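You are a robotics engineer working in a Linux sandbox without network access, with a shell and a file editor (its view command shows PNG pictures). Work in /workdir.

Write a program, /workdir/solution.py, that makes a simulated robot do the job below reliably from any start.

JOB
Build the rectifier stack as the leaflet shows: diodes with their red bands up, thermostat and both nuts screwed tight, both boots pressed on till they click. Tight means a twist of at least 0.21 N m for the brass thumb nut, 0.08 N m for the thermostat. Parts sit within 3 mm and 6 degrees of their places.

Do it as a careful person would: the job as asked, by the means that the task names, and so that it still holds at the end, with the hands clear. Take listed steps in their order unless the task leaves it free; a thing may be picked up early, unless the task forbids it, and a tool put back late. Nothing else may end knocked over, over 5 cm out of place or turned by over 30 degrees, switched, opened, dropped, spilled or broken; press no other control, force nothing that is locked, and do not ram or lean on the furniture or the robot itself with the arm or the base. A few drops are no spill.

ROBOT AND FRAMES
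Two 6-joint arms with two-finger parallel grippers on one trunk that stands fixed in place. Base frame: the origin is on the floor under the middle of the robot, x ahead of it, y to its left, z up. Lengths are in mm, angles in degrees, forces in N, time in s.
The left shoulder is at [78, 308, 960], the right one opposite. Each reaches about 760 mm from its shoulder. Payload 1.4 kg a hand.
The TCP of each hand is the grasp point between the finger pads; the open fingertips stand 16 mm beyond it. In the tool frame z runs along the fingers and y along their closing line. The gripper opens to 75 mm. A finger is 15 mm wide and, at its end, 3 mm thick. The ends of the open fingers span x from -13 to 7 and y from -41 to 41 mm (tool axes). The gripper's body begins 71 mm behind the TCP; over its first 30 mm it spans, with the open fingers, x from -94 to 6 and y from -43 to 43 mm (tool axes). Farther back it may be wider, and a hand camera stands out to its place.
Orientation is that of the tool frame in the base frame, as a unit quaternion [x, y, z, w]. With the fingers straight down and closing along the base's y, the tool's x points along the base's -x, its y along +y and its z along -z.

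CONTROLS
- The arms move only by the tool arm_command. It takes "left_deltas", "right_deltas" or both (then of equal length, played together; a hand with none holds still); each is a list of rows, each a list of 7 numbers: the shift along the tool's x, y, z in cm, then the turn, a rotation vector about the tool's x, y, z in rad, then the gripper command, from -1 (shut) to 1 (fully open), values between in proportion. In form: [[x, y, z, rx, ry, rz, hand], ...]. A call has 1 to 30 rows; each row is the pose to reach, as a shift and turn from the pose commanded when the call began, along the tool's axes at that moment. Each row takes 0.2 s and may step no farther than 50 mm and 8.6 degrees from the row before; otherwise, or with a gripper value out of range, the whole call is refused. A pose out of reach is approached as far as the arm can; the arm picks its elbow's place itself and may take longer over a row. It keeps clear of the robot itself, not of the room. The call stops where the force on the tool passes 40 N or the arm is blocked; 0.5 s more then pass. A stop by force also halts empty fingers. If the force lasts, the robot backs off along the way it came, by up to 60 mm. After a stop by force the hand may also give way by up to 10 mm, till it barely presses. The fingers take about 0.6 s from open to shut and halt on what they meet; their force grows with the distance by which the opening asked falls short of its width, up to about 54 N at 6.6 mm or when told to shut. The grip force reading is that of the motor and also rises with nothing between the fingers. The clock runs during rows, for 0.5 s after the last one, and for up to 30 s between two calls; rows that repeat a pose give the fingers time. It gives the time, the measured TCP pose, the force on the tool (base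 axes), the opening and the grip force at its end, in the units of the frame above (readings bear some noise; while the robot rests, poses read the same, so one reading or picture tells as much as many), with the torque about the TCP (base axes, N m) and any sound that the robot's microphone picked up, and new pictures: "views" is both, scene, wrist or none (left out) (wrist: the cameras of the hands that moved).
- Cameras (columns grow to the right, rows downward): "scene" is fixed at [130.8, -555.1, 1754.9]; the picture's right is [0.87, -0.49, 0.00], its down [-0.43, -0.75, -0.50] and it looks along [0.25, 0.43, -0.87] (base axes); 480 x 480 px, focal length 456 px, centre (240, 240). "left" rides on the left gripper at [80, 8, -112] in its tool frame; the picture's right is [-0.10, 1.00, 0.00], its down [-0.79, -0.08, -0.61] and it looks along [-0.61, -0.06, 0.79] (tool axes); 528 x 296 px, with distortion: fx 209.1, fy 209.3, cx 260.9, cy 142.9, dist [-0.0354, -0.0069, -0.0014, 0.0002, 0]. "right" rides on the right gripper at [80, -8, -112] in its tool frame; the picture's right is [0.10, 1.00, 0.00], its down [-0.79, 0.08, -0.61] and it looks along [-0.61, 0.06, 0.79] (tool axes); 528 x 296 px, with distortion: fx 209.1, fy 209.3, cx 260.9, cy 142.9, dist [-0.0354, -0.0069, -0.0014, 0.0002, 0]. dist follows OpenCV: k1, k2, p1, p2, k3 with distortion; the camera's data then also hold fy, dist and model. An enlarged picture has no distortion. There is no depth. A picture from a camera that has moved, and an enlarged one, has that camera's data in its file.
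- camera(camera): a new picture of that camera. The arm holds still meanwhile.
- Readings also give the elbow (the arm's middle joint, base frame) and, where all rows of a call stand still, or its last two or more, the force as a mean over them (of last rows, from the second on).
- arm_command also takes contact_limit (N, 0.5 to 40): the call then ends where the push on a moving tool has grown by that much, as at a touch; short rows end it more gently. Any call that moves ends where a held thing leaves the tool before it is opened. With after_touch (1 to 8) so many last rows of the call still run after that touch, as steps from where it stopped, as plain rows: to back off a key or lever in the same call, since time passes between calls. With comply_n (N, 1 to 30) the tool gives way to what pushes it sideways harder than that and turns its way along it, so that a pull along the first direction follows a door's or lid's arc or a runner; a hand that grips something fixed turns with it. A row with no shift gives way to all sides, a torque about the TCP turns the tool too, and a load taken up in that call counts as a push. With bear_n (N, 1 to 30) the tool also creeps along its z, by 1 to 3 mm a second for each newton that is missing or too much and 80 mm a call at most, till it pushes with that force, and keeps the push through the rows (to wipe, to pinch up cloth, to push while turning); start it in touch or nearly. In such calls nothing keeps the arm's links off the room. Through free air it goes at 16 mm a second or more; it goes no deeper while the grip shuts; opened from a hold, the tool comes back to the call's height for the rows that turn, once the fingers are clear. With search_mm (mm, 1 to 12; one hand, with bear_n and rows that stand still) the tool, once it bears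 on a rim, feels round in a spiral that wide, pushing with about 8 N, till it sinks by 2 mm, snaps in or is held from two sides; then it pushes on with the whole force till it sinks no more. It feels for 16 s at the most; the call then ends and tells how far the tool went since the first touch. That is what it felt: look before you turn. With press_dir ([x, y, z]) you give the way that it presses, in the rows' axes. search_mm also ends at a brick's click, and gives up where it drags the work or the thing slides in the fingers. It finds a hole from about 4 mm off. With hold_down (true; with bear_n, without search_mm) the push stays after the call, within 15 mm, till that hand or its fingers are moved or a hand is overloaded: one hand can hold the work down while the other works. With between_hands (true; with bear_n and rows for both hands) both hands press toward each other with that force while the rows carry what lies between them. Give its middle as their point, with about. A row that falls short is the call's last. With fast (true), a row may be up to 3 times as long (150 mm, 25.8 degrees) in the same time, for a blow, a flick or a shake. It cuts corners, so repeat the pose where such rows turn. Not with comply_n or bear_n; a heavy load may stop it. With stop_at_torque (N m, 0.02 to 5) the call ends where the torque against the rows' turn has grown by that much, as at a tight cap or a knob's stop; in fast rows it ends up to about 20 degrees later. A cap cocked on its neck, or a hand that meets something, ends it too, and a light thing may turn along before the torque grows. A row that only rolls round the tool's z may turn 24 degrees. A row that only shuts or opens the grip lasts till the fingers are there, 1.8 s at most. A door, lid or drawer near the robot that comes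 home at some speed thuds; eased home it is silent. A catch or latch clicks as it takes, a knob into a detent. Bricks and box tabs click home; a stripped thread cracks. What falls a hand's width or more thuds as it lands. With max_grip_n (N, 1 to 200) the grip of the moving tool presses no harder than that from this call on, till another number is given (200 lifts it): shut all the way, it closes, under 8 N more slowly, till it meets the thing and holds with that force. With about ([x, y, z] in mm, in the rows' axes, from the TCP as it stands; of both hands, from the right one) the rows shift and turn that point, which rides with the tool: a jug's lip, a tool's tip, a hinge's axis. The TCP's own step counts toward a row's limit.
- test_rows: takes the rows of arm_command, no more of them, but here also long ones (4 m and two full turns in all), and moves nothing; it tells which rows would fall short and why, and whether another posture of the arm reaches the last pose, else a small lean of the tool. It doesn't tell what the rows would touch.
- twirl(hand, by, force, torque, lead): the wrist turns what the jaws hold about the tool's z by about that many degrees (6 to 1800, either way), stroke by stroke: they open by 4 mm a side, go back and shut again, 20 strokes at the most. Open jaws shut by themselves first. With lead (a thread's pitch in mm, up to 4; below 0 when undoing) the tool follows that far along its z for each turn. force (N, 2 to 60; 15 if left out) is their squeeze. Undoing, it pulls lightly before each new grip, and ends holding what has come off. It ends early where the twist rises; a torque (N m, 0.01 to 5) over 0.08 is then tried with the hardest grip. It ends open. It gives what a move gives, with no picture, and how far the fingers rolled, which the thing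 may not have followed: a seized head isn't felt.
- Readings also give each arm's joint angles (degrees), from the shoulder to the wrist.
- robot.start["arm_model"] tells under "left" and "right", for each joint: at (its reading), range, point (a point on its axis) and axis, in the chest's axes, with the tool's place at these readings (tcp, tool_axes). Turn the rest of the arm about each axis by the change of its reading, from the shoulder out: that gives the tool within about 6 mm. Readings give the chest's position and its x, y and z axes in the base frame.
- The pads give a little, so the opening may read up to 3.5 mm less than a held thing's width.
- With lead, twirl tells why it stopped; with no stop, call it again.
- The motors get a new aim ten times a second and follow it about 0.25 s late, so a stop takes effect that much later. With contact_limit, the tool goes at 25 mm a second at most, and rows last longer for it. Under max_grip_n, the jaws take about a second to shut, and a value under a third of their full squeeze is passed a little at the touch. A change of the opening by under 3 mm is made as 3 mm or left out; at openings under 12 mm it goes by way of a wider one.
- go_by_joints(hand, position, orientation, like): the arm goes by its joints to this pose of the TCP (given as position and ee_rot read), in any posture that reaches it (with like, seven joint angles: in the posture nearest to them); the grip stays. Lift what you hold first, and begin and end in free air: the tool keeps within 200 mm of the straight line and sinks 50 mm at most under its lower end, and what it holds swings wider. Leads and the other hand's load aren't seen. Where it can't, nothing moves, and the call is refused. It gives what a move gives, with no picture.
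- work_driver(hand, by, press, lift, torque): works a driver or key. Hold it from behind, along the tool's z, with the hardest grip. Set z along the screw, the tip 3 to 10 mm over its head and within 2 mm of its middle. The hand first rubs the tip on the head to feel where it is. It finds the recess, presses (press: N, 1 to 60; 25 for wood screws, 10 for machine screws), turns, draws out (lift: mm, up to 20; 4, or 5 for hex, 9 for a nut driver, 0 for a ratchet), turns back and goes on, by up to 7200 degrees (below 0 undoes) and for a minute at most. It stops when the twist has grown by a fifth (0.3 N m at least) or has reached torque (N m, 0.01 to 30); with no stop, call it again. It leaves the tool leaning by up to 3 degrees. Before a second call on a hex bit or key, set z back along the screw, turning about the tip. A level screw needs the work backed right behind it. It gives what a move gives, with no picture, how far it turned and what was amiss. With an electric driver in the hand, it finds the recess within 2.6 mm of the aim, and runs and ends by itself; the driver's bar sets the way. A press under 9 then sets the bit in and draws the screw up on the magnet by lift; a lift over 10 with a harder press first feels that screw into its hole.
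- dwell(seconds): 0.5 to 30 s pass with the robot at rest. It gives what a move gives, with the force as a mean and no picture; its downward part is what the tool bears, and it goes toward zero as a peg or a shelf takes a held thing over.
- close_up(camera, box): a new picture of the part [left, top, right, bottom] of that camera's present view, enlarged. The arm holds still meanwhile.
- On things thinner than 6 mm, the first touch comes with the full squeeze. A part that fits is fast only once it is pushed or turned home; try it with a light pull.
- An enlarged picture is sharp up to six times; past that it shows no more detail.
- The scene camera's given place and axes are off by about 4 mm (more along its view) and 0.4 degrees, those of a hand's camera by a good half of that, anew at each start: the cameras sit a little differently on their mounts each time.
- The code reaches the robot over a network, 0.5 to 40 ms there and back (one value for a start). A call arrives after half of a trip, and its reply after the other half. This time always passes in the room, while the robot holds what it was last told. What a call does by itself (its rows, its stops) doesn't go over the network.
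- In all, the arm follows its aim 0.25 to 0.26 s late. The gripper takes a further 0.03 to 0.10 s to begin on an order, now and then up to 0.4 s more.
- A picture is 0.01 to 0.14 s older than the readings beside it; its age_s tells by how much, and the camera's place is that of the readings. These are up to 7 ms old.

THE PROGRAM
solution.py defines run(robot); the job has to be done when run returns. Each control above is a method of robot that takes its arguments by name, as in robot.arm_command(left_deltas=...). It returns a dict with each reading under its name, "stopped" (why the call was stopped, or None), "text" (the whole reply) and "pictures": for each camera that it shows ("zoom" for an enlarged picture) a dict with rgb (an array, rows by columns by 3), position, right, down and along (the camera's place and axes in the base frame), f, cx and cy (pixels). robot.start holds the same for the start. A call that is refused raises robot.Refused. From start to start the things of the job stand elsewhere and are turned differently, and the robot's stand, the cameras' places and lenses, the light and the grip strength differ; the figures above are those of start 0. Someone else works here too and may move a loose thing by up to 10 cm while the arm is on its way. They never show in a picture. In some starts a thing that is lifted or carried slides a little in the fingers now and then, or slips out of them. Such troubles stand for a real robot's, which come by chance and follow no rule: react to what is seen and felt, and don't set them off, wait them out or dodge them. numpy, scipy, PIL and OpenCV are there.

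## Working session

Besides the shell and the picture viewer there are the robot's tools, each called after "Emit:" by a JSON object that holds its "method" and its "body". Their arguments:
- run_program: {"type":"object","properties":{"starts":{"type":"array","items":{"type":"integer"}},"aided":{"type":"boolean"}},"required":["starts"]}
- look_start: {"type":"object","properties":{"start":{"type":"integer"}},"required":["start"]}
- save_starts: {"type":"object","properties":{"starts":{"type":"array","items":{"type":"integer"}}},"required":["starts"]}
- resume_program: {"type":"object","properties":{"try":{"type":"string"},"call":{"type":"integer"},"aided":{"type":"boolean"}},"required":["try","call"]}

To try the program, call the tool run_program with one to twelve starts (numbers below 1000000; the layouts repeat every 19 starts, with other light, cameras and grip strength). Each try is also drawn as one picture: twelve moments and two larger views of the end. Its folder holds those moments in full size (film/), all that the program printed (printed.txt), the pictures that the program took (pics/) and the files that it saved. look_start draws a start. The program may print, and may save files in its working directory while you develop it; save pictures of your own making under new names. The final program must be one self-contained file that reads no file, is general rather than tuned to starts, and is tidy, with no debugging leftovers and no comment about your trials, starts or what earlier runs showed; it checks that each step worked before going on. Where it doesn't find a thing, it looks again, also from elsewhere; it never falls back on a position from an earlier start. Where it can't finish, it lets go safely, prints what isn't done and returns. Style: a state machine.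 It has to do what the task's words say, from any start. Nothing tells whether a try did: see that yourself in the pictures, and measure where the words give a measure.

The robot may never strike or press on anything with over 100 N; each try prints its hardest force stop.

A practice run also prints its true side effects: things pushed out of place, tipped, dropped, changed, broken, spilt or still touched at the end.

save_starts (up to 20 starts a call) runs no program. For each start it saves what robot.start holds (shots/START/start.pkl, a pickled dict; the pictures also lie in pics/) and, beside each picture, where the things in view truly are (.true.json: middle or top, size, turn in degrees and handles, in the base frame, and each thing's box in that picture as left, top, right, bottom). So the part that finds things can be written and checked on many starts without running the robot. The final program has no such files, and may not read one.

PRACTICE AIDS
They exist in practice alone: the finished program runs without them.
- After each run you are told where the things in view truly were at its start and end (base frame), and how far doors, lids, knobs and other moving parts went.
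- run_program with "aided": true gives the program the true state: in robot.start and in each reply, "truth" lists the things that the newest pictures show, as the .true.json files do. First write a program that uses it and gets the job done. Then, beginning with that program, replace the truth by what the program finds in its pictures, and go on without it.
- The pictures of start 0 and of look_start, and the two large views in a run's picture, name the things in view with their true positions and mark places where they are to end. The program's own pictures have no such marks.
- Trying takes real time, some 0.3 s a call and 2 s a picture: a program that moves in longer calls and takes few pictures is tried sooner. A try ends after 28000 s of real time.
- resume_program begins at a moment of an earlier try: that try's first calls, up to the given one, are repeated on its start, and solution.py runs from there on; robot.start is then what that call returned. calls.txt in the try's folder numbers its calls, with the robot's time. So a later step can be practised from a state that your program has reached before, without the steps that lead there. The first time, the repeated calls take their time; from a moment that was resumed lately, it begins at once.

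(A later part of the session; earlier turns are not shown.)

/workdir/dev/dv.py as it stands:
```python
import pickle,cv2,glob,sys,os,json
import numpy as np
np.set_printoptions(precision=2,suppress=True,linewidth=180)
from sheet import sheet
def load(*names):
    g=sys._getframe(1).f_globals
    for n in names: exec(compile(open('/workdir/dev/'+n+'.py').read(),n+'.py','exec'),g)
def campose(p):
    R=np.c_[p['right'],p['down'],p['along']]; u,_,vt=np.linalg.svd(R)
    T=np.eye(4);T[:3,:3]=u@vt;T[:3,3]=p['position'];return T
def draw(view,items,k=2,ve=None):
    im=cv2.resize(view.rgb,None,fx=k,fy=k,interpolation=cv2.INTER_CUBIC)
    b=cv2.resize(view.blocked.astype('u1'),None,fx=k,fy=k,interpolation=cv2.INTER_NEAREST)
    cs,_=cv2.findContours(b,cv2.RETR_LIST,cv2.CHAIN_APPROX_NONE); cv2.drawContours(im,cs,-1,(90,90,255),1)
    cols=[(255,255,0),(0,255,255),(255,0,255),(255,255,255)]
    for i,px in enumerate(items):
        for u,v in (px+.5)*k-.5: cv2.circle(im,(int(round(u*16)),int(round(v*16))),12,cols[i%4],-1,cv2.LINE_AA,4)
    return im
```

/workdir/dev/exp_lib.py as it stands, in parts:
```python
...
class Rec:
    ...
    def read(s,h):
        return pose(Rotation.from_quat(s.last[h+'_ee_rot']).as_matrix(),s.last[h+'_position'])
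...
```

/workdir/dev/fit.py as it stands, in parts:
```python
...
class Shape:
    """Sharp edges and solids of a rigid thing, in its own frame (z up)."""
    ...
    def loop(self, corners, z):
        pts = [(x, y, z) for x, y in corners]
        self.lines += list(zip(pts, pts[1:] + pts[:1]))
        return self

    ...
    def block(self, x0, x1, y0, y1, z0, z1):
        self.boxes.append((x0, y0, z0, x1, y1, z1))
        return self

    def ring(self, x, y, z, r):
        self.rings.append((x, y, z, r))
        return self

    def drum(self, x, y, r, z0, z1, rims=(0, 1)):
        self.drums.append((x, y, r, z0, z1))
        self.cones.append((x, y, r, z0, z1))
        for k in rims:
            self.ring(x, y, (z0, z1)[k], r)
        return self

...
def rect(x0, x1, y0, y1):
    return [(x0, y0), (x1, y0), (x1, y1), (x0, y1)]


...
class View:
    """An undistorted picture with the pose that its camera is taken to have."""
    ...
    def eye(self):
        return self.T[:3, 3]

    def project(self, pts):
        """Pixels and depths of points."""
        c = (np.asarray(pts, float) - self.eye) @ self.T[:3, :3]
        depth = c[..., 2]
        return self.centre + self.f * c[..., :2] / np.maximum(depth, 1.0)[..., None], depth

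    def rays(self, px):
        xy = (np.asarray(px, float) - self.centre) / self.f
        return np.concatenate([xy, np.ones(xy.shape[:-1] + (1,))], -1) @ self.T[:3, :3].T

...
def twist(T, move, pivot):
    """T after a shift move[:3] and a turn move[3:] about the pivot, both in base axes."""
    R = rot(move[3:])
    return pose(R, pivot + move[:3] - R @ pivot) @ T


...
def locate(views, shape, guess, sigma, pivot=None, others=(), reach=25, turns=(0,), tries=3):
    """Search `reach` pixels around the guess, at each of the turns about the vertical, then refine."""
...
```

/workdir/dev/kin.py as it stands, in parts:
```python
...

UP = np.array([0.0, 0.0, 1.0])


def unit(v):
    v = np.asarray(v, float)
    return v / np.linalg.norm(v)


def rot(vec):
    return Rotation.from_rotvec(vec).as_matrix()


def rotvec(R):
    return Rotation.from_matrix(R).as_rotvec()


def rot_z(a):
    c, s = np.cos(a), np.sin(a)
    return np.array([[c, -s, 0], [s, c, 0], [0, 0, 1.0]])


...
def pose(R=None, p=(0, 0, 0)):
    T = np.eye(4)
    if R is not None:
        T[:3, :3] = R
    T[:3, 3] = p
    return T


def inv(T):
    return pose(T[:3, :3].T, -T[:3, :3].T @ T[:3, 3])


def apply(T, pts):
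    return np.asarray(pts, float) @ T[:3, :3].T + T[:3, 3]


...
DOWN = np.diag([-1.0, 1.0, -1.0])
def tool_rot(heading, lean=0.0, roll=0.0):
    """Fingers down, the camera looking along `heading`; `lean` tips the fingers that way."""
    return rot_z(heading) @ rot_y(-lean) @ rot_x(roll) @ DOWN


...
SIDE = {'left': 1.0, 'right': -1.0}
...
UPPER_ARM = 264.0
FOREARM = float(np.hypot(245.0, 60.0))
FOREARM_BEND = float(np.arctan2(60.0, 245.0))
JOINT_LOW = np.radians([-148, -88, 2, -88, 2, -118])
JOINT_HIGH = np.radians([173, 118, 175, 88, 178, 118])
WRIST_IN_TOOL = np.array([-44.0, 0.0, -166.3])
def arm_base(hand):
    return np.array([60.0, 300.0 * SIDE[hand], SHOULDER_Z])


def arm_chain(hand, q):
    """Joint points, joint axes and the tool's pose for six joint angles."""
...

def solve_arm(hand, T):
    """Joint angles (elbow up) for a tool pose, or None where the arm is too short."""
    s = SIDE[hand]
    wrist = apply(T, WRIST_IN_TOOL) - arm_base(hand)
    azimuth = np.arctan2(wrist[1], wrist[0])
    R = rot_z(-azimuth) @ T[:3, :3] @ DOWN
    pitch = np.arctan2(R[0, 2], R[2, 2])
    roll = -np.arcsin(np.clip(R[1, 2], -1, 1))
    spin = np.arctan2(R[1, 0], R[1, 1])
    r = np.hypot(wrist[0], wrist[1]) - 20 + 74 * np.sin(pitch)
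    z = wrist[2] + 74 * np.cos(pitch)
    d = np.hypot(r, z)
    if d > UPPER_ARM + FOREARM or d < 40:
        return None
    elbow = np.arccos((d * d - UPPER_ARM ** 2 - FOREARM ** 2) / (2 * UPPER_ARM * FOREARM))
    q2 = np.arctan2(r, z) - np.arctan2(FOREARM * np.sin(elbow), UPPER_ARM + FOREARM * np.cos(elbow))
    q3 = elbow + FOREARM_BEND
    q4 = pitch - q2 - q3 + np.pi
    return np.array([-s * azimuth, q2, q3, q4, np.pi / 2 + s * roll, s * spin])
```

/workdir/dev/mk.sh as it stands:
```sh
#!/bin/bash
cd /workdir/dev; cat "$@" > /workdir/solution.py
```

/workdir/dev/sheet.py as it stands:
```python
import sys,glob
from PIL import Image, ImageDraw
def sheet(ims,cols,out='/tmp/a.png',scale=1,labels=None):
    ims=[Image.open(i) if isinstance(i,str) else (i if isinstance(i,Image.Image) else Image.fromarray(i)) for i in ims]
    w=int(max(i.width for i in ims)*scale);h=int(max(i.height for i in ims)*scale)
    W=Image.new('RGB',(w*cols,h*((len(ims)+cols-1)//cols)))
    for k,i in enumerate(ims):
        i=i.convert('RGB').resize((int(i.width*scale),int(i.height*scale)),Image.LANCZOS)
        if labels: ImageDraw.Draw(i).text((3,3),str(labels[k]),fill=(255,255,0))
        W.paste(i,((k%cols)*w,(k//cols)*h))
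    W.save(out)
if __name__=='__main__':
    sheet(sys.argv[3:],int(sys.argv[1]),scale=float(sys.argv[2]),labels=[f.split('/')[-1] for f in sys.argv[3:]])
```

```bash
cd /workdir/dev; cat > t1.py <<'E'
from dv import *
load('kin')
np.set_printoptions(precision=4)
for h in SIDE:
  Ms=[]
  for s in range(19):
    st=pickle.load(open(f'../shots/{s}/start.pkl','rb'))
    T=pose(Rotation.from_quat(st[h+'_ee_rot']).as_matrix(),st[h+'_position'])
    p=st['pictures'][h]; M=inv(T)@campose(p); Ms.append(np.r_[M[:3,3],np.degrees(rotvec(M[:3,:3])),p['f'],p['cx'],p['cy']])
  print(np.mean(Ms,0),np.std(Ms,0)); print(rot(np.radians(np.mean(Ms,0)[3:6])).T)
print({k:v for k,v in p.items() if k!='rgb'}); print(st['left_position'],st['left_ee_rot'],st['left_joint angles'],st.keys())
L=pickle.load(open('../runs/007_start0/log.pkl','rb'))
for e in L[1:6]:
    print(e[0],{k:(v if k!='pictures' else {c:{a:b for a,b in p.items() if a!='rgb'} for c,p in v.items()}) for k,v in e[2].items()} if e is L[4] or e is L[5] else '')
E
python3 t1.py
```

```text
[  79.5692    7.8234 -111.1787  -28.4388  -31.366    91.7638  209.1     260.9     142.9   ] [0.3989 0.3868 0.1696 0.0649 0.0794 0.0498 0.     0.     0.    ]
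[[-0.0975  0.9952  0.0001]
 [-0.787  -0.077  -0.6121]
 [-0.6091 -0.0597  0.7908]]
[  79.478    -7.7479 -112.2907  -30.5505  -27.7295   81.0869  209.1     260.9     142.9   ] [0.2449 0.2329 0.1815 0.066  0.0731 0.0572 0.     0.     0.    ]
[[ 0.0976  0.9952  0.0003]
 [-0.787   0.0774 -0.612 ]
 [-0.6091  0.0595  0.7908]]
{'position': array([ 193.2, -453.8, 1073.8]), 'right': array([-0.0952,  0.9955, -0.006 ]), 'down': array([0.7901, 0.0793, 0.6078]), 'along': array([ 0.6055,  0.0531, -0.7941]), 'f': 209.1, 'cx': 260.9, 'cy': 142.9, 'fy': 209.3, 'dist': array([-0.0354, -0.0069, -0.0014,  0.0002,  0.    ]), 'model': 'radial', 'age_s': 0.047}
[247.8, 476.0, 961.8] [-0.001, 1.0, 0.005, -0.001] [-37.0, 4.1, 0.0, 104.5, 71.1, 90.5, -36.8] dict_keys(['stopped', 'text', 'time', 'left_position', 'left_ee_rot', 'left_force', 'left_wrist_torque', 'left_finger_gap', 'left_grip_force', 'left_joint angles', 'left_elbow', 'right_position', 'right_ee_rot', 'right_force', 'right_wrist_torque', 'right_finger_gap', 'right_grip_force', 'right_joint angles', 'right_elbow', 'chest position', 'chest axes', 'pictures', 'arm_model'])
arm_command 
arm_command 
arm_command 
close_up {'stopped': None, 'text': '1.25 times; it has an f, cx and cy of its own', '1.25 times; it has an f, cx and cy of its own': '', 'pictures': {'zoom': {'position': array([ 161.6,  436. , 1110. ]), 'right': array([-0.7009,  0.7133, -0.0023]), 'down': array([0.5642, 0.5564, 0.61  ]), 'along': array([ 0.4363,  0.4263, -0.7924]), 'f': 262.1, 'cx': 259.3, 'cy': 193.6, 'age_s': 0.096}}}
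arm_command {'stopped': None, 'text': "time: 8.0\nleft_position: [297.2, 384.6, 1000.7]\nleft_ee_rot: [-0.171, 0.985, -0.001, 0.0]\nleft_force: [-1.6, -1.2, -0.8]\nleft_wrist_torque: [-0.01, -0.03, -0.02]\nleft_finger_gap: 0.0\nleft_grip_force: 41.9\nleft_joint angles: [-19.7, 5.2, 0.0, 94.4, 80.4, 89.9, 0.0]\nleft_elbow: [101.0, 315.1, 1222.9]\nright_position: [148.3, -544.8, 999.2]\nright_ee_rot: [0.572, 0.82, 0.0, 0.001]\nright_force: [-0.5, 0.9, -1.5]\nright_wrist_torque: [-0.01, 0.0, 0.02]\nright_finger_gap: 0.0\nright_grip_force: 39.8\nright_joint angles: [-70.2, 7.0, 0.0, 92.7, 80.1, 89.9, -0.4]\nright_elbow: [78.1, -349.1, 1222.0]\nleft joints allow a turn about the tool's z of: [120.0, -120.0]\nchest position: [-0.1, 0.1, 960.1]\nchest axes: [[1.0, 0.0, 0.0], [0.0, 1.0, 0.0], [0.0, 0.0, 1.0]]", 'time': 8.0, 'left_position': [297.2, 384.6, 1000.7], 'left_ee_rot': [-0.171, 0.985, -0.001, 0.0], 'left_force': [-1.6, -1.2, -0.8], 'left_wrist_torque': [-0.01, -0.03, -0.02], 'left_finger_gap': 0.0, 'left_grip_force': 41.9, 'left_joint angles': [-19.7, 5.2, 0.0, 94.4, 80.4, 89.9, 0.0], 'left_elbow': [101.0, 315.1, 1222.9], 'right_position': [148.3, -544.8, 999.2], 'right_ee_rot': [0.572, 0.82, 0.0, 0.001], 'right_force': [-0.5, 0.9, -1.5], 'right_wrist_torque': [-0.01, 0.0, 0.02], 'right_finger_gap': 0.0, 'right_grip_force': 39.8, 'right_joint angles': [-70.2, 7.0, 0.0, 92.7, 80.1, 89.9, -0.4], 'right_elbow': [78.1, -349.1, 1222.0], "left joints allow a turn about the tool's z of": [120.0, -120.0], 'chest position': [-0.1, 0.1, 960.1], 'chest axes': [[1.0, 0.0, 0.0], [0.0, 1.0, 0.0], [0.0, 0.0, 1.0]], 'pictures': {}}
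```

```bash
cd /workdir/dev; cat > t1.py <<'E'
from dv import *
load('kin')
np.set_printoptions(precision=3)
for run in ['005_start12','005_start16','006_start17','007_start0','007_start3','007_start5']:
 L=pickle.load(open(f'../runs/{run}/log.pkl','rb'))
 for h in SIDE:
  Ms=[];Es=[]
  for e in L[1:]:
    if e[0]=='close_up' and e[1]['camera']==h:
      st=e[5]
      T=pose(Rotation.from_quat(st[h+'_ee_rot']).as_matrix(),st[h+'_position'])
      p=e[2]['pictures']['zoom']; M=inv(T)@campose(p); Ms.append(np.r_[M[:3,3],np.degrees(rotvec(M[:3,:3]))])
      M=inv(e[4][h])@campose(p); Es.append(np.r_[M[:3,3],np.degrees(rotvec(M[:3,:3]))])
  if Ms: print(run,h,len(Ms),np.median(Ms,0),np.std(Ms,0),'\n     cmd',np.median(Es,0),np.std(Es,0))
E
python3 t1.py
```

```text
005_start12 left 46 [  79.462    7.895 -111.284  -28.345  -31.441   91.713] [0.191 0.289 0.152 0.072 0.092 0.054] 
     cmd [  79.582    7.836 -111.138  -28.373  -31.372   91.644] [0.484 0.456 0.488 0.188 0.211 0.133]
005_start12 right 46 [  79.483   -7.869 -112.261  -30.521  -27.648   81.161] [0.197 0.188 0.16  0.074 0.078 0.066] 
     cmd [  79.463   -7.731 -112.388  -30.497  -27.597   81.162] [0.39  0.531 0.458 0.18  0.174 0.209]
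005_start16 left 46 [  80.203    8.085 -111.256  -28.378  -31.315   91.771] [0.26  0.37  0.178 0.063 0.071 0.052] 
     cmd [  80.324    8.057 -111.311  -28.337  -31.286   91.709] [0.551 0.608 0.472 0.22  0.223 0.156]
005_start16 right 46 [  79.164   -7.787 -112.237  -30.587  -27.705   81.164] [0.21  0.237 0.146 0.067 0.063 0.046] 
     cmd [  79.128   -7.899 -112.278  -30.585  -27.579   81.207] [0.499 0.636 0.588 0.252 0.178 0.174]
006_start17 left 10 [  79.924    7.285 -110.959  -28.459  -31.29    91.752] [0.067 0.096 0.099 0.032 0.041 0.031] 
     cmd [  79.972    8.2   -110.915  -28.494  -31.576   91.907] [0.31  0.049 0.196 0.047 0.039 0.008]
006_start17 right 15 [  79.679   -7.814 -112.169  -30.58   -27.701   81.13 ] [0.273 0.196 0.217 0.057 0.048 0.048] 
     cmd [  79.642   -7.143 -112.479  -30.535  -27.978   81.243] [ 5.702 23.64  12.317  5.127  1.588  4.932]
007_start0 left 4 [  79.715    8.032 -111.284  -28.448  -31.4     91.714] [0.332 0.1   0.114 0.047 0.031 0.016] 
     cmd [  79.849    8.294 -111.4    -28.369  -31.584   91.809] [0.925 1.226 0.814 0.09  0.166 0.097]
007_start3 left 4 [  79.909    7.427 -110.999  -28.444  -31.41    91.713] [0.301 0.273 0.126 0.041 0.057 0.067] 
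     cmd [  81.882    7.094 -109.15   -28.404  -31.562   91.554] [1.927 1.62  2.139 0.076 0.052 0.042]
007_start5 left 4 [  79.077    7.91  -111.062  -28.513  -31.29    91.701] [0.256 0.183 0.117 0.047 0.035 0.041] 
     cmd [  80.101    7.557 -111.55   -28.522  -31.301   91.43 ] [0.233 0.678 0.776 0.109 0.1   0.072]
```

```bash
cd /workdir/dev; cat > t1.py <<'E'
from dv import *
ims=[]
for n in ('034','047','052','065'):
    im=cv2.imread(f'../runs/006_start17/pics/{n}_zoom.png')[...,::-1]
    j=json.load(open(f'../runs/006_start17/pics/{n}_zoom.json')); print(j['f'],j['cx'],j['cy'])
    im=(255*(im/255.)**.55).astype('u1'); im=cv2.resize(im,None,fx=1.5,fy=1.5,interpolation=cv2.INTER_CUBIC)
    for x in range(0,528,50): cv2.line(im,(int(x*1.5),0),(int(x*1.5),8),(255,255,0)); cv2.putText(im,str(x),(int(x*1.5),20),0,.35,(255,255,0))
    for y in range(0,296,50): cv2.line(im,(0,int(y*1.5)),(8,int(y*1.5)),(255,255,0)); cv2.putText(im,str(y),(10,int(y*1.5)),0,.35,(255,255,0))
    ims.append(im)
sheet(ims,2)
E
python3 t1.py
```

```text
168.5 257.1 138.5
168.5 257.1 138.5
168.5 257.1 138.5
168.5 257.1 138.5
```

View /tmp/a.png

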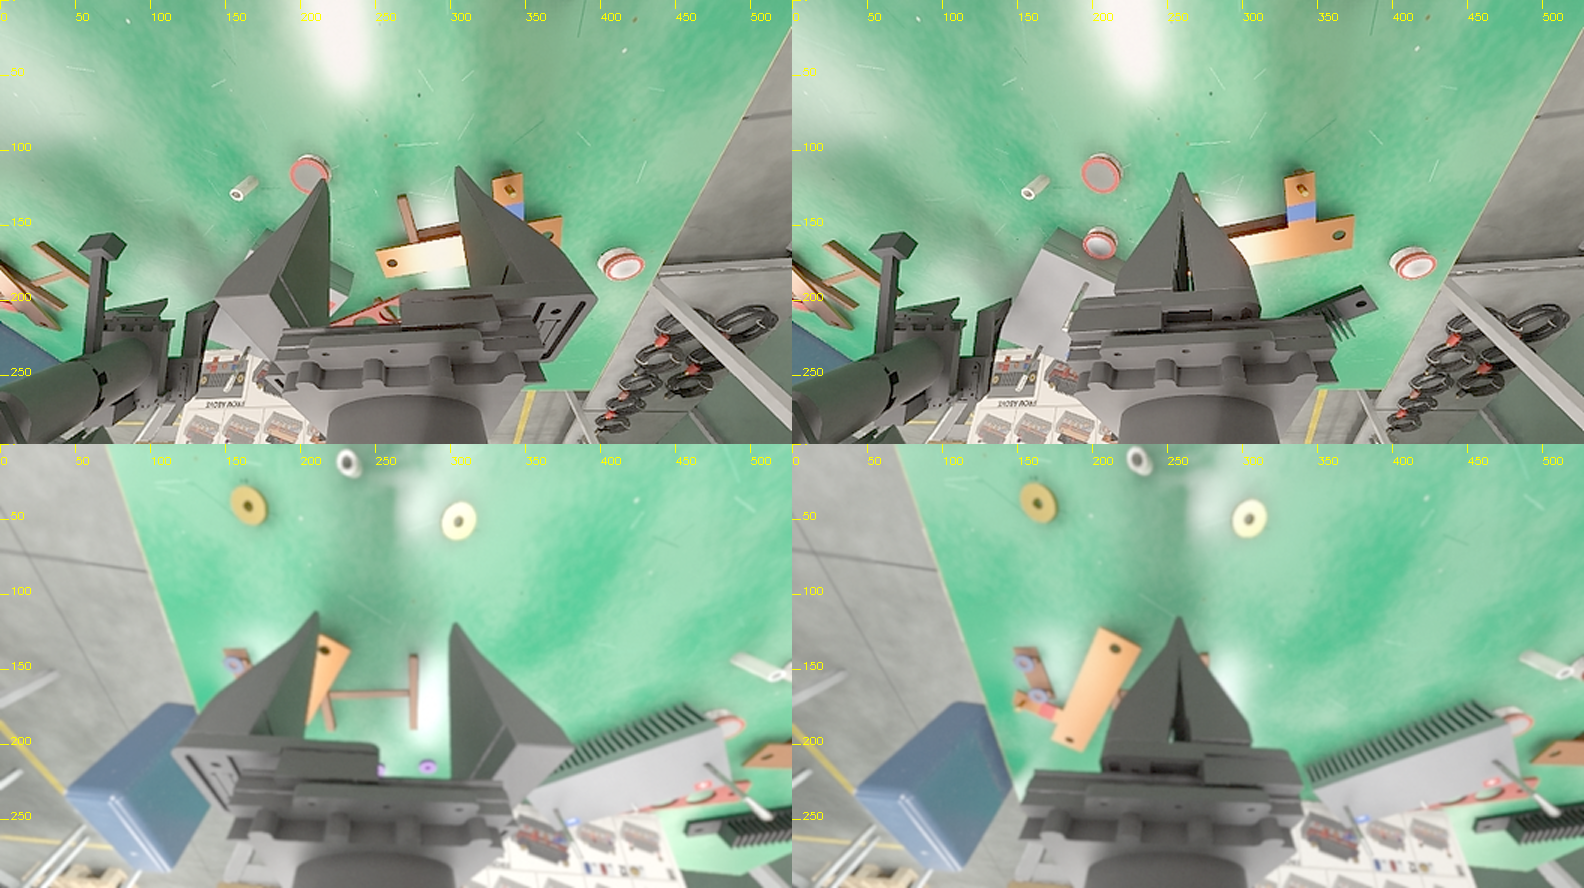

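```bash
cd /workdir/dev; cat > t1.py <<'E'
from dv import *
load('kin','fit')
def mount(h):
    s=SIDE[h]; al=unit([-.609,-.0596*s,.7908]); r=unit([-.0975*s,.9952,0]); r=unit(r-al*(r@al))
    return pose(np.c_[r,np.cross(al,r),al],[79.6,7.85*s,-111.7+.52*s])
L=pickle.load(open('../runs/006_start17/log.pkl','rb'))
for e in L[1:]:
    if e[0]=='close_up' and e[3]=='finger' and e[1]['box'][0]>1:
        h=e[1]['camera']; g=e[5][h+'_finger_gap']; v=View(e[2]['pictures']['zoom'],mount(h))
        a=v.rgb.astype(float); m=((a.max(2)<95)&(a[...,1]-a[...,0]<22)).astype('u1')
        m=cv2.morphologyEx(m,cv2.MORPH_OPEN,np.ones((3,3)))
        n,lab=cv2.connectedComponents(m); m=np.isin(lab,[k for k in np.unique(lab[-3]) if k and (lab==k).sum()>3000])
        out=[]
        for s in (-1,1):
            mid=v.project([[6,0,16]])[0][0,0]
            mm=m.copy()
            if g>5:
                if s<0: mm[:,int(mid):]=0
                else: mm[:,:int(mid)]=0
            top=np.where(mm.any(1))[0][0]; u=np.where(mm[top+1])[0].mean()
            r=v.rays([u,top]); p=v.eye+r*(16-v.eye[2])/r[2]; out.append(p.round(1))
            if g<5:
                for row in range(top+3,296,22):
                    u=np.where(mm[row])[0]; u=u.min() if s<0 else u.max(); r=v.rays([u,row]); out.append((v.eye+r*(6-v.eye[0])/r[0]).round(1)[1:])
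            elif g>70:
                for row in range(top+3,296,30):
                    u=np.where(mm[row])[0]; u=u.max() if s<0 else u.min(); r=v.rays([u,row]); out.append((v.eye+r*(s*g/2-v.eye[1])/r[1]).round(0)[::2])
        print(h,g,v.f,*out)
E
python3 t1.py
```

```text
left 75.1 620.9 [  7.  -36.7  16. ] [ 1. 24.] [-7. 23.] [-13.  18.] [-19.  12.] [-24.   7.] [-29.   1.] [-33.  -5.] [-38. -11.] [ 7.1 42.  16. ] [13.  5.] [6. 5.] [0. 1.] [-5. -3.] [-9. -9.] [-171.  159.] [-288.  249.] [-18. -26.] [-22. -31.]
left 55.9 620.9 [  6.6 -26.9  16. ] [ 7.2 32.5 16. ]
left 38.1 620.9 [  6.6 -17.8  16. ] [ 7.1 23.6 16. ]
left 18.9 620.9 [ 6.7 -8.4 16. ] [ 6.9 14.1 16. ]
left 0.0 620.9 [ 7.   2.9 16. ] [ 1.1 16.6] [-0.7  7.2] [-2.3 -1.4] [-3.6 -9.2] [ -6.4 -16.1] [ -8.9 -22.4] [-11.5 -28.2] [-45.3 -30.5] [-43.4 -36.1] [-41.7 -41.3] [-40.1 -46. ] [-31.9 -51. ] [ 7.   2.9 16. ] [ 4.2 16.1] [6.  6.1] [ 7.6 -2.8] [  9.7 -10.9] [ 48.8 -22.9] [ 47.5 -28.9] [ 46.1 -34.4] [ 24.9 -37.5] [ 22.3 -42.2] [ 24.1 -47. ] [ 25.7 -51.4] [ 26.1 -55.4]
right 75.1 620.9 [  6.1 -40.8  16. ] [9. 9.] [2. 9.] [-49.  71.] [-126.  155.] [-14.  -4.] [-17. -11.] [-21. -17.] [-25. -22.] [-28. -27.] [ 6.5 40.6 16. ] [ 9. 11.] [-0. 11.] [-5.  6.] [-10.   1.] [-15.  -4.] [-19. -10.] [-23. -16.] [-27. -21.]
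right 55.9 620.9 [  6.3 -30.9  16. ] [ 6.4 30.6 16. ]
right 38.1 620.9 [  6.2 -21.5  16. ] [ 6.3 21.3 16. ]
right 18.9 620.9 [  6.3 -11.8  16. ] [ 6.4 11.3 16. ]
right 0.0 620.9 [ 6.4 -0.1 16. ] [-1.6 15. ] [-3.5  5. ] [-5.1 -3.9] [ -6.7 -11.9] [ -9.8 -19.4] [-12.5 -26.2] [-15.3 -32.4] [-17.5 -38.1] [-24.  -43.7] [-22.6 -48.1] [-23.2 -52.4] [-24.  -56.4] [ 6.4 -0.1 16. ] [ 1.5 15.5] [3.4 6.1] [ 4.9 -2.4] [  6.3 -10.2] [ 14.3 -16.4] [ 11.8 -23.4] [ 14.  -29.3] [ 16.2 -34.7] [ 18.3 -39.7] [ 20.4 -44.4] [ 22.2 -48.7] [ 23.8 -52.8]
```

```bash
cd /workdir/dev; cp kin.py kin_old.py; python3 - <<'E'
s=open('kin.py').read()
i=s.index('def solve_arm')
s=s[:i]+'''def solve_arm(hand, T):
    """Joint angles (elbow up) for tool poses, and how many mm of reach are left over."""
    s = SIDE[hand]
    wrist = T[..., :3, :3] @ WRIST_IN_TOOL + T[..., :3, 3] - arm_base(hand)
    azimuth = np.arctan2(wrist[..., 1], wrist[..., 0])
    c, n = np.cos(azimuth)[..., None], np.sin(azimuth)[..., None]
    R = T[..., :3, :3] @ DOWN
    ahead, across = c * R[..., 0, :] + n * R[..., 1, :], c * R[..., 1, :] - n * R[..., 0, :]
    pitch = np.arctan2(ahead[..., 2], R[..., 2, 2])
    roll = -np.arcsin(np.clip(across[..., 2], -1, 1))
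    spin = np.arctan2(across[..., 0], across[..., 1])
    r = np.hypot(wrist[..., 0], wrist[..., 1]) - 20 + 74 * np.sin(pitch)
    z = wrist[..., 2] + 74 * np.cos(pitch)
    d = np.hypot(r, z)
    elbow = np.arccos(np.clip((d * d - UPPER_ARM ** 2 - FOREARM ** 2) / (2 * UPPER_ARM * FOREARM), -1, 1))
    q2 = np.arctan2(r, z) - np.arctan2(FOREARM * np.sin(elbow), UPPER_ARM + FOREARM * np.cos(elbow))
    q3 = elbow + FOREARM_BEND
    q = np.stack([-s * azimuth, q2, q3, pitch - q2 - q3 + np.pi, np.pi / 2 + s * roll, s * spin], -1)
    return q, UPPER_ARM + FOREARM - d


def slack(hand, T):
    """Room left to the nearest limit of the arm: mm of reach or degrees of a joint."""
    q, spare = solve_arm(hand, T)
    return np.minimum(spare, np.degrees(np.minimum(q - JOINT_LOW, JOINT_HIGH - q).min(-1)))


def blend(A, B, t):
    """The pose at share t of the straight way from A to B."""
    return pose(A[:3, :3] @ rot(t * rotvec(A[:3, :3].T @ B[:3, :3])), A[:3, 3] + t * (B[:3, 3] - A[:3, 3]))


def apart(A, B):
    """Distance (mm) and angle (degrees) between two poses."""
    cos = (np.trace(A[:3, :3].T @ B[:3, :3]) - 1) / 2
    return np.linalg.norm(A[:3, 3] - B[:3, 3]), np.degrees(np.arccos(np.clip(cos, -1, 1)))
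'''
s=s.replace("UP = np.array([0.0, 0.0, 1.0])","UP = np.array([0.0, 0.0, 1.0])\nTABLE_Z = 730.0")
open('kin.py','w').write(s)
E
grep -n "Shape" -A14 c1.py | head -60; cat m1.py | head -60
```

```text
4:    s=Shape().slab(rect(-120,120,-70,70),0,H).block(-120,120,-70,70,0,H)
5-    s.lines=s.lines[4:]+[s.lines[1],s.lines[3]]
6-    for x in (-1,1):
7-        s.drum(x*S,0,3.8,H,109,rims=(0,)).ring(x*S,0,110,2.8)
8-        s.loop(rect(x*88.3-10,x*88.3+10,-63.3,-43.3),H)
9-    s.drum(0,-53.5,2.3,H,H+8)
10-    return s
11-out={}
12-for run,(x,y,yaw) in (('005_start16',(404,-81,18)),('005_start12',(402,-93,-1))):
13-    L=pickle.load(open(f'../runs/{run}/log.pkl','rb'))
14-    T0=pose(rot_z(np.radians(yaw)),(x,y,730)); ims=[];res=[]
15-    for e in L:
16-        if e[0]!='close_up' or e[1]['camera']=='scene': continue
17-        p=e[2]['pictures']['zoom']; v=View(p,campose(p)); h=e[1]['camera']
18-        res.append((h,e,v))
import numpy as np,cv2,json
np.set_printoptions(precision=1,suppress=True,linewidth=160)
def cam(n):
    return json.load(open(f'../runs/005_start16/pics/{n}_zoom.json'))
def meas(n,off,corn,L,W,pts,ups=()):
    c=cam(n); K=np.array([[c['f'],0,c['cx']],[0,c['f'],c['cy']],[0,0,1]])
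    u=lambda p:(np.array(p,float)-off)/1.3
    obj=np.array([[-L/2,-W/2],[L/2,-W/2],[L/2,W/2],[-L/2,W/2]])
    H=cv2.getPerspectiveTransform(u(corn).astype('f4'),obj.astype('f4'))
    for k,p in pts.items(): print(n,k,cv2.perspectiveTransform(u(p).reshape(-1,1,2),H).ravel())
    ray=lambda p:(lambda q:np.array(c['along'])+(q[0]-c['cx'])/c['f']*np.array(c['right'])+(q[1]-c['cy'])/c['f']*np.array(c['down']))(u(p))
    r=[ray(p) for p in corn]; r=np.array([x/-x[2] for x in r])
    print(' z',c['position'][2]-L/np.mean([np.linalg.norm(r[0]-r[1]),np.linalg.norm(r[2]-r[3])]))
meas('003',[0,0],[(398,611),(508,123),(228,61),(98,540)],240,140,dict(stud=[(258,527),(358,135)],pin=[(421,354)],red=[(444,152),(486,161),(478,200),(437,190)],blue=[(359,509),(403,518),(395,561),(351,551)]))
meas('005',[1372,0],[(1735,116),(1662,555),(1769,579),(1835,137)],226,54,dict(hole=[(1780,155),(1720,534),(1765,155),(1795,155)],tab=[(1687,409),(1547,378),(1536,437),(1676,469)],band=[(1620,394),(1668,404),(1660,466),(1611,455)],post=[(1572,412)]))
meas('004',[686,0],[(839,222),(1183,398),(1237,327),(895,152)],226,54,dict(hole=[(889,197),(1183,348)],tab=[(899,253),(823,351),(868,373),(945,277)],band=[(891,265),(936,287),(911,323),(864,300)],post=[(858,339)]))
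meas('006',[0,624],[(95,865),(476,1097),(531,1016),(153,786)],226,54,dict(hole=[(151,839),(476,1038)],big=[(223,884),(311,938),(401,993),(268,938),(354,938)]))
meas('007',[686,624],[(785,955),(1190,1018),(1210,937),(809,874)],226,54,dict(hole=[(825,917),(1171,972)],fin=[(861,966),(1108,1004)]))
```

```bash
cd /workdir/dev; cat > hand.py <<'E'

# ---------------------------------------------------------------- the hand


def camera_mount(hand):
    """The pose that the hand's camera is built to have in the tool frame."""
    s = SIDE[hand]
    along = unit([-0.609, -0.0596 * s, 0.7908])
    right = unit(np.cross([-0.787, -0.0772 * s, -0.612], along))
    return pose(np.c_[right, np.cross(along, right), along], (79.6, 7.85 * s, -111.7 + 0.5 * s))


def hand_hulls(gap):
    """Convex pieces of the gripper (tool frame) for an opening."""
    profile = ((17.0, 3.0, 2.2), (6.0, -8.0, 3.8), (-11.0, -24.0, 7.0), (-35.0, -46.0, 16.5), (-58.0, -68.0, 27.0))
    hulls = []
    for s in (-1, 1):
        cuts = [[(x, s * (gap / 2 + y), z) for x in (7.0, back) for y in (0, thick)] for z, back, thick in profile]
        hulls += [a + b for a, b in zip(cuts, cuts[1:])]
        hulls.append([(x, s * (gap / 2 + y), z) for x in (7, -94) for y in (-50, 27) for z in (-57, -72)])
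    hulls.append([(x, y, z) for x in (7, -94) for y in (-48, 48) for z in (-68, -102)])
    return [np.array(h, float) for h in hulls]


def hand_balls(hand, gap):
    """Balls (x, y, z, radius; tool frame) that fill the fingers, the gripper, its camera and the wrist."""
    balls = []
    for s in (-1, 1):
        for z, r in ((14.5, 1.5), (11, 1.6), (7, 1.9), (2, 2.2), (-4, 2.8), (-11, 3.5), (-20, 5), (-32, 7.5), (-48, 11)):
            front, back = 6.5 - r, min(5 - 0.95 * (16 - z) + 1.4 * r, 6.5 - r)
            for x in np.linspace(back, front, int(np.ceil((front - back) / (3.5 * r))) + 1):
                balls.append((x, s * (gap / 2 + r), z, r))
        balls += [(x, s * (gap / 2 + 17), -64, 10) for x in (-3, -25, -47, -69, -85)]
    balls += [(x, y, -86, 20) for x in (-14, -44, -74) for y in (-26, 0, 26)]
    balls += [(-44, 0, -125, 34), (-44, 0, -172, 48)]
    balls += [(x, 8 * SIDE[hand], -116, r) for x, r in ((10, 7), (32, 7), (54, 7), (83, 20))]
    return np.array(balls, float)


def hand_mask(view, tool, gap, grow):
    """The pixels that the gripper hides; `tool` is its pose in the view's frame."""
    mask = np.zeros((view.height, view.width), np.uint8)
    for hull in hand_hulls(gap):
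        px = view.project(apply(tool, hull))[0]
        cv2.fillConvexPoly(mask, cv2.convexHull(np.clip(px, -4000, 4000).round().astype(np.int32)), 1)
    k = 2 * int(np.ceil(grow * view.f / 140)) + 1
    return cv2.dilate(mask, cv2.getStructuringElement(cv2.MORPH_ELLIPSE, (k, k))) > 0


# ------------------------------------------------------------- calibration


class ArmModel:
    """Where the camera and the fingers truly are for a pose that the motors read.

    The unknowns are six joint offsets, the sag of four joints under their load,
    the pose of the arm's foot and the pose of the camera on its mount.
    """

    USUAL = np.r_[np.zeros(6), 0.04, 0.05, 0.35, 0.9, 0, 0, 0, 0, -0.6, 0, np.zeros(6)]
    DOUBT = np.r_[1, 1, 1, 2, 2, 2.5, 0.05, 0.2, 0.4, 0.3, 6, 6, 4, 0.7, 1, 0.7, 3, 3, 3, 0.3, 0.3, 0.3]
    MASSES = np.array([0.0, 1.4, 1.0, 0.47, 0.4, 0.9])

    def __init__(self, hand):
        self.hand = hand
        self.x = self.USUAL.copy()
        self.mount = camera_mount(hand)
        self.fingers = inv(self.mount)

    def loads(self, q):
        """Gravity's torque on each joint (N m)."""
        p, axes, T = arm_chain(self.hand, q)
        middles = np.array([p[1], (p[1] + p[2]) / 2, (p[2] + p[3]) / 2, p[4], p[5], apply(T, [-44, 0, -90])])
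        mass = np.cumsum(self.MASSES[::-1])[::-1, None]
        lever = np.cumsum((self.MASSES[:, None] * middles)[::-1], 0)[::-1] - mass * p
        return 0.00981 * (axes[:, 1] * lever[:, 0] - axes[:, 0] * lever[:, 1])

    def bend(self, q):
        return np.radians(self.x[:6] + np.r_[0, self.x[6:10], 0] * self.loads(q))

    def foot(self):
        return twist(np.eye(4), np.r_[self.x[10:13], np.radians(self.x[13:16])], arm_base(self.hand))

    def lens(self):
        return self.mount @ pose(rot(np.radians(self.x[19:22])), self.x[16:19])

    def camera(self, read):
        """The true pose of the camera for a tool pose as read."""
        q = solve_arm(self.hand, read)[0]
        return self.foot() @ arm_chain(self.hand, q + self.bend(q))[2] @ self.lens()

    def tool(self, read):
        return self.camera(read) @ self.fingers

    def flange(self, tool):
        """The poses to solve the arm for, to have the fingers truly at `tool`."""
        return inv(self.foot()) @ tool @ inv(self.lens() @ self.fingers)

    def command(self, tool):
        """The pose to command, to have the fingers truly at `tool`."""
        q = solve_arm(self.hand, self.flange(tool))[0]
        return arm_chain(self.hand, q - self.bend(q - self.bend(q)))[2]

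    def slack(self, tool):
        """Room left to the limits of the arm at true tool poses (mm or degrees)."""
        q, spare = solve_arm(self.hand, self.flange(tool))
        q = q - np.radians(self.x[:6])
        q_room = np.degrees(np.minimum(q - JOINT_LOW, JOINT_HIGH - q))
        elbow = np.degrees(q[..., 2] - FOREARM_BEND) + min(self.x[2], 0) - 6
        return np.minimum(np.minimum(elbow, q_room.min(-1)), np.where(spare > 0, np.inf, spare - 6))

    def sensitivity(self, read, point):
        """How a point that rides with the camera shifts and turns with each unknown."""
        q = solve_arm(self.hand, read)[0]
        p, axes, T = arm_chain(self.hand, q + self.bend(q))
        camera = T @ self.lens()

        def turns(axis, origin):
            return np.radians(np.c_[np.cross(axis, point - origin), axis])

        joints = turns(axes, p)
        return np.vstack([joints, (joints * self.loads(q)[:, None])[1:5],
                          np.eye(3, 6), turns(np.eye(3), arm_base(self.hand)),
                          np.c_[camera[:3, :3].T, np.zeros((3, 3))], turns(camera[:3, :3].T, camera[:3, 3])]).T


class Calibration:
    """Estimates both arms' models, and the base's pose, from pictures of the base."""

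    NOISE = np.diag(np.r_[[0.6] * 3, np.radians([0.13] * 3)] ** 2)

    def __init__(self, models, base):
        self.models, self.base, self.sightings = models, base, []
        self.n = len(ArmModel.USUAL)
        self.prior = np.diag(1 / np.r_[ArmModel.DOUBT, ArmModel.DOUBT, 60, 60, 0.3] ** 2)
        self.cov = np.linalg.inv(self.prior)

    def top(self):
        return apply(self.base, [0, 0, PLATE_Z])

    def slope(self, hand, read):
        """How the base's pose as seen, less its pose as assumed, changes with each unknown."""
        J = np.zeros((6, 2 * self.n + 3))
        first = self.n * list(SIDE).index(hand)
        J[:, first:first + self.n] = self.models[hand].sensitivity(read, self.top())
        J[[0, 1, 5], [-3, -2, -1]] = -1
        return J

    def doubt(self, hand, read):
        """Standard deviations (mm, degrees) of where a picture from that pose will show the base."""
        J = self.slope(hand, read)
        return np.sqrt(np.diag(J @ self.cov @ J.T + self.NOISE)) * np.repeat([1, 180 / np.pi], 3)

    def gain(self, hand, read, noise):
        J = self.slope(hand, read)
        return np.linalg.slogdet(np.eye(6) + np.linalg.solve(noise + self.NOISE, J @ self.cov @ J.T))[1]

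    def add(self, hand, view, fit):
        self.sightings.append((hand, view.read, inv(view.T) @ fit.T, 4 * fit.cov + self.NOISE))
        for _ in range(3):
            self.improve()

    def improve(self):
        H = self.prior.copy()
        g = self.prior @ np.concatenate([m.USUAL - m.x for m in self.models.values()] + [np.zeros(3)])
        for hand, read, seen, cov in self.sightings:
            T = self.models[hand].camera(read) @ seen
            error = np.r_[apply(T, [0, 0, PLATE_Z]) - self.top(), rotvec(T[:3, :3] @ self.base[:3, :3].T)]
            W = np.linalg.inv(cov)
            W = W / max(1.0, error @ W @ error / 25) ** (0.5 if len(self.sightings) < 6 else 1.0)
            J = self.slope(hand, read)
            H += J.T @ W @ J
            g -= J.T @ W @ error
        self.cov = np.linalg.inv(H)
        step = self.cov @ g
        for k, model in enumerate(self.models.values()):
            model.x = model.x + step[k * self.n:(k + 1) * self.n]
        self.base = twist(self.base, np.array([step[-3], step[-2], 0, 0, 0, step[-1]]), self.top())
E
cat > arm.py <<'E'

# ------------------------------------------------------------------ an arm

FULL_GAP = 75.0


class Arm:
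    """One arm. Its methods take true poses of the fingers."""

    def __init__(self, robot, hand):
        self.robot, self.hand, self.side = robot, hand, SIDE[hand]
        self.model = ArmModel(hand)
        self.reply = robot.start
        self.commanded = self.read()
        self.opening = self.gap
        self.lens = robot.start['pictures'][hand]

    def read(self):
        R = Rotation.from_quat(self.reply[self.hand + '_ee_rot']).as_matrix()
        return pose(R, self.reply[self.hand + '_position'])

    @property
    def gap(self):
        return float(self.reply[self.hand + '_finger_gap'])

    @property
    def force(self):
        return np.array(self.reply[self.hand + '_force'], float)

    @property
    def tool(self):
        return self.model.tool(self.read())

    @property
    def aim(self):
        return self.model.tool(self.commanded)

    def play(self, commands, openings=None, **options):
        """One call with these poses (as the motors read them); gives why it stopped, if it did."""
        openings = [self.opening] * len(commands) if openings is None else openings
        back = inv(self.commanded)
        rows = []
        for T, opening in zip(commands, openings):
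            D = back @ T
            grip = np.clip(2 * opening / FULL_GAP - 1, -1, 1)
            rows.append([float(v) for v in (*D[:3, 3] / 10, *rotvec(D[:3, :3]), grip)])
        self.reply = self.robot.arm_command(**{self.hand + '_deltas': rows}, **options)
        self.opening = openings[-1]
        self.commanded = commands[-1]
        off, turned = apart(self.commanded, self.read())
        if self.reply['stopped'] or off > 6 or turned > 2.5:
            self.commanded = self.read()
        return self.reply['stopped']

    def follow(self, way, step=35.0, **options):
        """Go along way(t), t from 0 to 1, given as poses to command."""
        shares = np.linspace(0, 1, 13)
        poses = [way(t) for t in shares]
        cost = np.cumsum([0] + [max(d / step, a / min(7.0, step / 3), 1e-6)
                                for d, a in (apart(A, B) for A, B in zip(poses, poses[1:]))])
        n = int(np.ceil(cost[-1]))
        marks = np.linspace(0, 1, n + 1)[1:] if n < 3 else np.r_[0.4, np.linspace(1.2, n - 0.2, n), n + 0.6, n + 1] / (n + 1)
        commands = [way(t) for t in np.interp(marks * cost[-1], cost, shares)]
        for k in range(0, len(commands), 24):
            part, last = [], self.commanded
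            for T in commands[k:k + 24]:
                d, a = apart(last, T)
                pieces = int(max(np.ceil(d / 48), np.ceil(a / 8.3), 1))
                part += [blend(last, T, (i + 1) / pieces) for i in range(pieces)]
                last = T
            for j in range(0, len(part), 30):
                stopped = self.play(part[j:j + 30], **options)
                if stopped:
                    return stopped
        return None

    def swing(self, tool, step=40.0):
        """Go to a pose by turning each joint evenly."""
        q0 = solve_arm(self.hand, self.commanded)[0]
        q1 = solve_arm(self.hand, self.model.command(tool))[0]
        return self.follow(lambda t: arm_chain(self.hand, q0 + t * (q1 - q0))[2], step)

    def line(self, tool, step=25.0, **options):
        """Go straight to a pose."""
        start = self.aim
        return self.follow(lambda t: self.model.command(blend(start, tool, t)), step, **options)

    def grip(self, opening, **options):
        """Move the fingers and wait for them."""
        self.play([self.commanded] * 3, [opening] * 3, **options)
        return self.gap

    def picture(self, points=None, margin=12.0, grow=1.5):
        """A view enlarged to the given points and a margin (mm) round them; else of all above the gripper."""
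        height, width = self.lens['rgb'].shape[:2]
        centre, f = np.array([self.lens['cx'], self.lens['cy']]), self.lens['f']
        low, high = centre + f * np.array([-0.93, -0.68]), centre + f * np.array([0.93, 0.36])
        if points is not None:
            c = apply(inv(self.model.camera(self.read())), points)
            depth = np.maximum(c[:, 2:], 30)
            xy = np.clip(c[:, :2] / depth, -1.3, 1.3)
            px = centre + f * xy * (1 + self.lens['dist'][0] * (xy ** 2).sum(1, keepdims=True))
            low, high = (np.clip(v, 0, (width, centre[1] + 0.4 * f)) for v in
                         ((px - f * margin / depth).min(0), (px + f * margin / depth).max(0)))
        size = np.array([width, height], float)
        half = size * np.clip(((high - low) / size).max(), 1 / 5.5, 1) / 2
        middle = np.clip((low + high) / 2, half, size - half)
        box = [float(v) for v in (*(middle - half), *(middle + half))]
        shot = self.robot.close_up(camera=self.hand, box=box)['pictures']['zoom']
        return self.view_of(shot, grow)

    def view_of(self, shot, grow=1.5):
        u, _, vt = np.linalg.svd(np.c_[shot['right'], shot['down'], shot['along']])
        read = pose(u @ vt, shot['position']) @ inv(self.model.mount)
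        view = View(shot, self.model.camera(read))
        view.read, view.arm = read, self
        view.blocked = hand_mask(view, view.T @ self.model.fingers, self.gap, grow)
        return view


def polar_pose(hand, azimuth, radius, z, lean=0.0, turn=0.0):
    """A tool pose by its bearing (degrees, outward positive) and distance from the arm's axis."""
    a = np.radians(azimuth) * SIDE[hand]
    p = arm_base(hand) + radius * np.array([np.cos(a), np.sin(a), 0])
    return pose(tool_rot(a + np.radians(turn), np.radians(lean)), (p[0], p[1], z))
E
cat > parts0.py <<'E'

PLATE_Z = 45.0
STUD_X = 97.5


def base_shape():
    s = Shape().loop(rect(-120, 120, -70, 70), PLATE_Z).block(-120, 120, -70, 70, 0, PLATE_Z)
    s.lines += [((x, -70, 0), (x, 70, 0)) for x in (-120, 120)]
    for side in (-1, 1):
        s.drum(side * STUD_X, 0, 3.8, PLATE_Z, 109, rims=(0,)).ring(side * STUD_X, 0, 110, 2.8)
        s.loop(rect(side * 88.3 - 10, side * 88.3 + 10, -63.3, -43.3), PLATE_Z)
    return s.drum(0, -53.5, 2.3, PLATE_Z, PLATE_Z + 8)
E
cat > logp.py <<'E'

import pickle, time
class Logged:
    def __init__(s,r): s._r=r; s.start=r.start; s.Refused=r.Refused; s.log=[('start',{},r.start,'')]; s.tag=''
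    def __getattr__(s,n):
        f=getattr(s._r,n)
        def g(**k):
            r=f(**k); s.log.append((n,k,r,s.tag)); return r
        return g
    def note(s,what,x): s.log.append(('note',what,x,s.tag))
    def save(s): pickle.dump(s.log,open('log.pkl','wb'))
E
cat > calviews.py <<'E'


def base_view_poses(arm, base, rng):
    """Tool poses, well above everything, from which the camera sees most of the base's top."""
    top = apply(base, [0, 0, PLATE_Z])
    marks = apply(base, [(x, y, PLATE_Z) for x in np.linspace(-120, 120, 7) for y in (-70, -25, 25, 70)])
    bearing = np.arctan2(*(top - arm_base(arm.hand))[1::-1])
    found = []
    for _ in range(2500):
        R = tool_rot(bearing + rng.uniform(-1.9, 1.9), rng.uniform(-0.45, 0.9), rng.uniform(-0.5, 0.5))
        ray = R @ arm.model.mount[:3, :3] @ unit([rng.uniform(-0.45, 0.45), rng.uniform(-0.42, -0.2), 1])
        distance = rng.uniform(230, 480)
        T = pose(R, top - distance * ray - R @ arm.model.mount[:3, 3])
        x, y, z = T[:3, 3]
        if z < 895 or ray[2] > -0.5 or not 230 < x < 600 or y * arm.side < -160 or arm.model.slack(T) < 8:
            continue
        if apply(T, arm.model.mount[:3, 3])[2] < 950:
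            continue
        c = apply(inv(T @ arm.model.mount), marks)
        u, v = c[:, 0] / c[:, 2], c[:, 1] / c[:, 2]
        seen = (np.abs(u) < 1.0) & (v > -0.6) & (v < 0.25) & (np.abs(u) > 0.6 * (v + 0.2))
        if seen.mean() > 0.85:
            blur = distance / 300 / -ray[2]
            found.append((T, np.diag((blur * np.r_[[0.4] * 3, np.radians([0.15] * 3)]) ** 2)))
        if len(found) == 90:
            break
    return found
E
cat > e5.py <<'E'

def run(robot):
    robot=Logged(robot)
    try:
        arms={h:Arm(robot,h) for h in SIDE}
        t0=time.process_time()
        for a in arms.values():
            a.opening=0; a.swing(polar_pose(a.hand,72,260,1000))
        sink=[t for t in robot.start['truth'] if t['name']=='lower heat sink'][0]
        cal=Calibration({h:a.model for h,a in arms.items()},pose(rot_z(np.radians(sink['yaw'])),(*sink['centre'][:2],730)))
        shape=base_shape(); rng=np.random.default_rng(1)
        for h,a in arms.items():
            robot.tag='near'
            for az in (50,20,-10,-40):
                a.swing(polar_pose(h,az,250,1000)); a.picture(grow=4)
            robot.tag='cal'; out=[]
            C=base_view_poses(a,cal.base,rng)
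            for k in range(9):
                if not C: break
                i=int(np.argmax([cal.gain(h,T,n) for T,n in C])); T,_=C.pop(i)
                st=a.swing(T)
                if st: print(st)
                sg=cal.doubt(h,a.read())
                pts=apply(cal.base,[(x,y,z) for x in (-120,120) for y in (-70,70) for z in (0,45)]+[(-97,0,110),(97,0,110)])
                v=a.picture(pts,margin=10+2*sg[:3].max(),grow=4)
                reach=int(np.clip(2.5*min(sg[:3].max(),25)*v.f/np.linalg.norm(v.eye-cal.top()),6,80))
                f=locate([v],shape,cal.base,np.minimum(2*sg,[40]*3+[8]*3),cal.top(),reach=reach,turns=(0,) if sg[5]<1 else (-6,-3,0,3,6))
                e=np.linalg.norm(apply(f.T,[0,0,45])-cal.top())
                out.append('%.2f/%.1f'%(f.share,e))
                if f.share>.6: cal.add(h,v,f)
            print(h,len(C),*out)
            robot.tag='far'
            for az in (-44,-22,0,22,44):
                a.swing(polar_pose(h,az,425,960,7)); a.picture(grow=4)
            robot.tag='finger'
            a.swing(polar_pose(h,0,300,940,-10))
            for g in (20,70):
                a.grip(g); a.picture(apply(a.tool,[(6,-45,16),(6,45,16),(6,0,-15)]))
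            a.opening=0; a.swing(polar_pose(h,72,260,1000))
        robot.note('cal',({h:a.model.x for h,a in arms.items()},cal.base,cal.sightings))
        print('cpu',round(time.process_time()-t0))
    finally: robot.save()
E
cat > fake.py <<'E'
# kinematic stand-in: checks rows and limits, returns blank pictures
import pickle,numpy as np
class Fake:
    class Refused(Exception): pass
    def __init__(s,g,start,truth=None):
        s.g=g; s.start=dict(pickle.load(open(f'/workdir/shots/{start}/start.pkl','rb')))
        import json; d=json.load(open(f'/workdir/shots/{start}/pics/000_scene.true.json')); s.start['truth']=d if isinstance(d,list) else d['things']
        s.st=dict(s.start); s.n=0
        s.T={h:g['pose'](g['Rotation'].from_quat(s.st[h+'_ee_rot']).as_matrix(),s.st[h+'_position']) for h in g['SIDE']}
    def arm_command(s,**k):
        g=s.g; s.n+=1
        for h in g['SIDE']:
            if h+'_deltas' not in k: continue
            rows=k[h+'_deltas']; assert len(rows)<=30; last=s.T[h]
            for r in rows:
                T=s.T[h]@g['pose'](g['rot'](r[3:6]),np.array(r[:3])*10); d,a=g['apart'](last,T); assert d<50 and a<8.6,(d,a); last=T
                if g['slack'](h,T)<0 or T[2,3]<860: print('limit',h,T[:3,3].round(),g['slack'](h,T))
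            s.T[h]=T; s.st[h+'_position']=T[:3,3].tolist(); s.st[h+'_ee_rot']=g['Rotation'].from_matrix(T[:3,:3]).as_quat().tolist(); s.st[h+'_finger_gap']=(r[6]+1)*37.5
        return dict(s.st)
    def close_up(s,camera,box):
        C=s.T[camera]@s.g['camera_mount'](camera); k=528/(box[2]-box[0]); s.n+=1
        return dict(pictures=dict(zoom=dict(rgb=np.zeros((296,528,3),'u1'),position=C[:3,3],right=C[:3,0],down=C[:3,1],along=C[:3,2],f=209*k,cx=(260.9-box[0])*k,cy=(142.9-box[1])*k)))
E
./mk.sh kin.py fit.py parts0.py hand.py arm.py calviews.py logp.py e5.py; cd /tmp; cat > /workdir/dev/t1.py <<'E'
import sys; sys.path.insert(0,'/workdir/dev')
from fake import Fake
g={}; exec(compile(open('/workdir/solution.py').read(),'solution.py','exec'),g)
for s in (0,13,7):
    f=Fake(g,s); g['run'](f); print(f.n)
E
python3 /workdir/dev/t1.py
```

```text
left 81 0.00/0.0 0.00/0.0 0.00/0.0 0.00/0.0 0.00/0.0 0.00/0.0 0.00/0.0 0.00/0.0 0.00/0.0
right 81 0.00/0.0 0.00/0.0 0.00/0.0 0.00/0.0 0.00/0.0 0.00/0.0 0.00/0.0 0.00/0.0 0.00/0.0
cpu 5
87
left 81 0.00/0.0 0.00/0.0 0.00/0.0 0.00/0.0 0.00/0.0 0.00/0.0 0.00/0.0 0.00/0.0 0.00/0.0
right 81 0.00/0.0 0.00/0.0 0.00/0.0 0.00/0.0 0.00/0.0 0.00/0.0 0.00/0.0 0.00/0.0 0.00/0.0
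cpu 4
87
left 81 0.00/0.0 0.00/0.0 0.00/0.0 0.00/0.0 0.00/0.0 0.00/0.0 0.00/0.0 0.00/0.0 0.00/0.0
right 81 0.00/0.0 0.00/0.0 0.00/0.0 0.00/0.0 0.00/0.0 0.00/0.0 0.00/0.0 0.00/0.0 0.00/0.0
cpu 4
87
```

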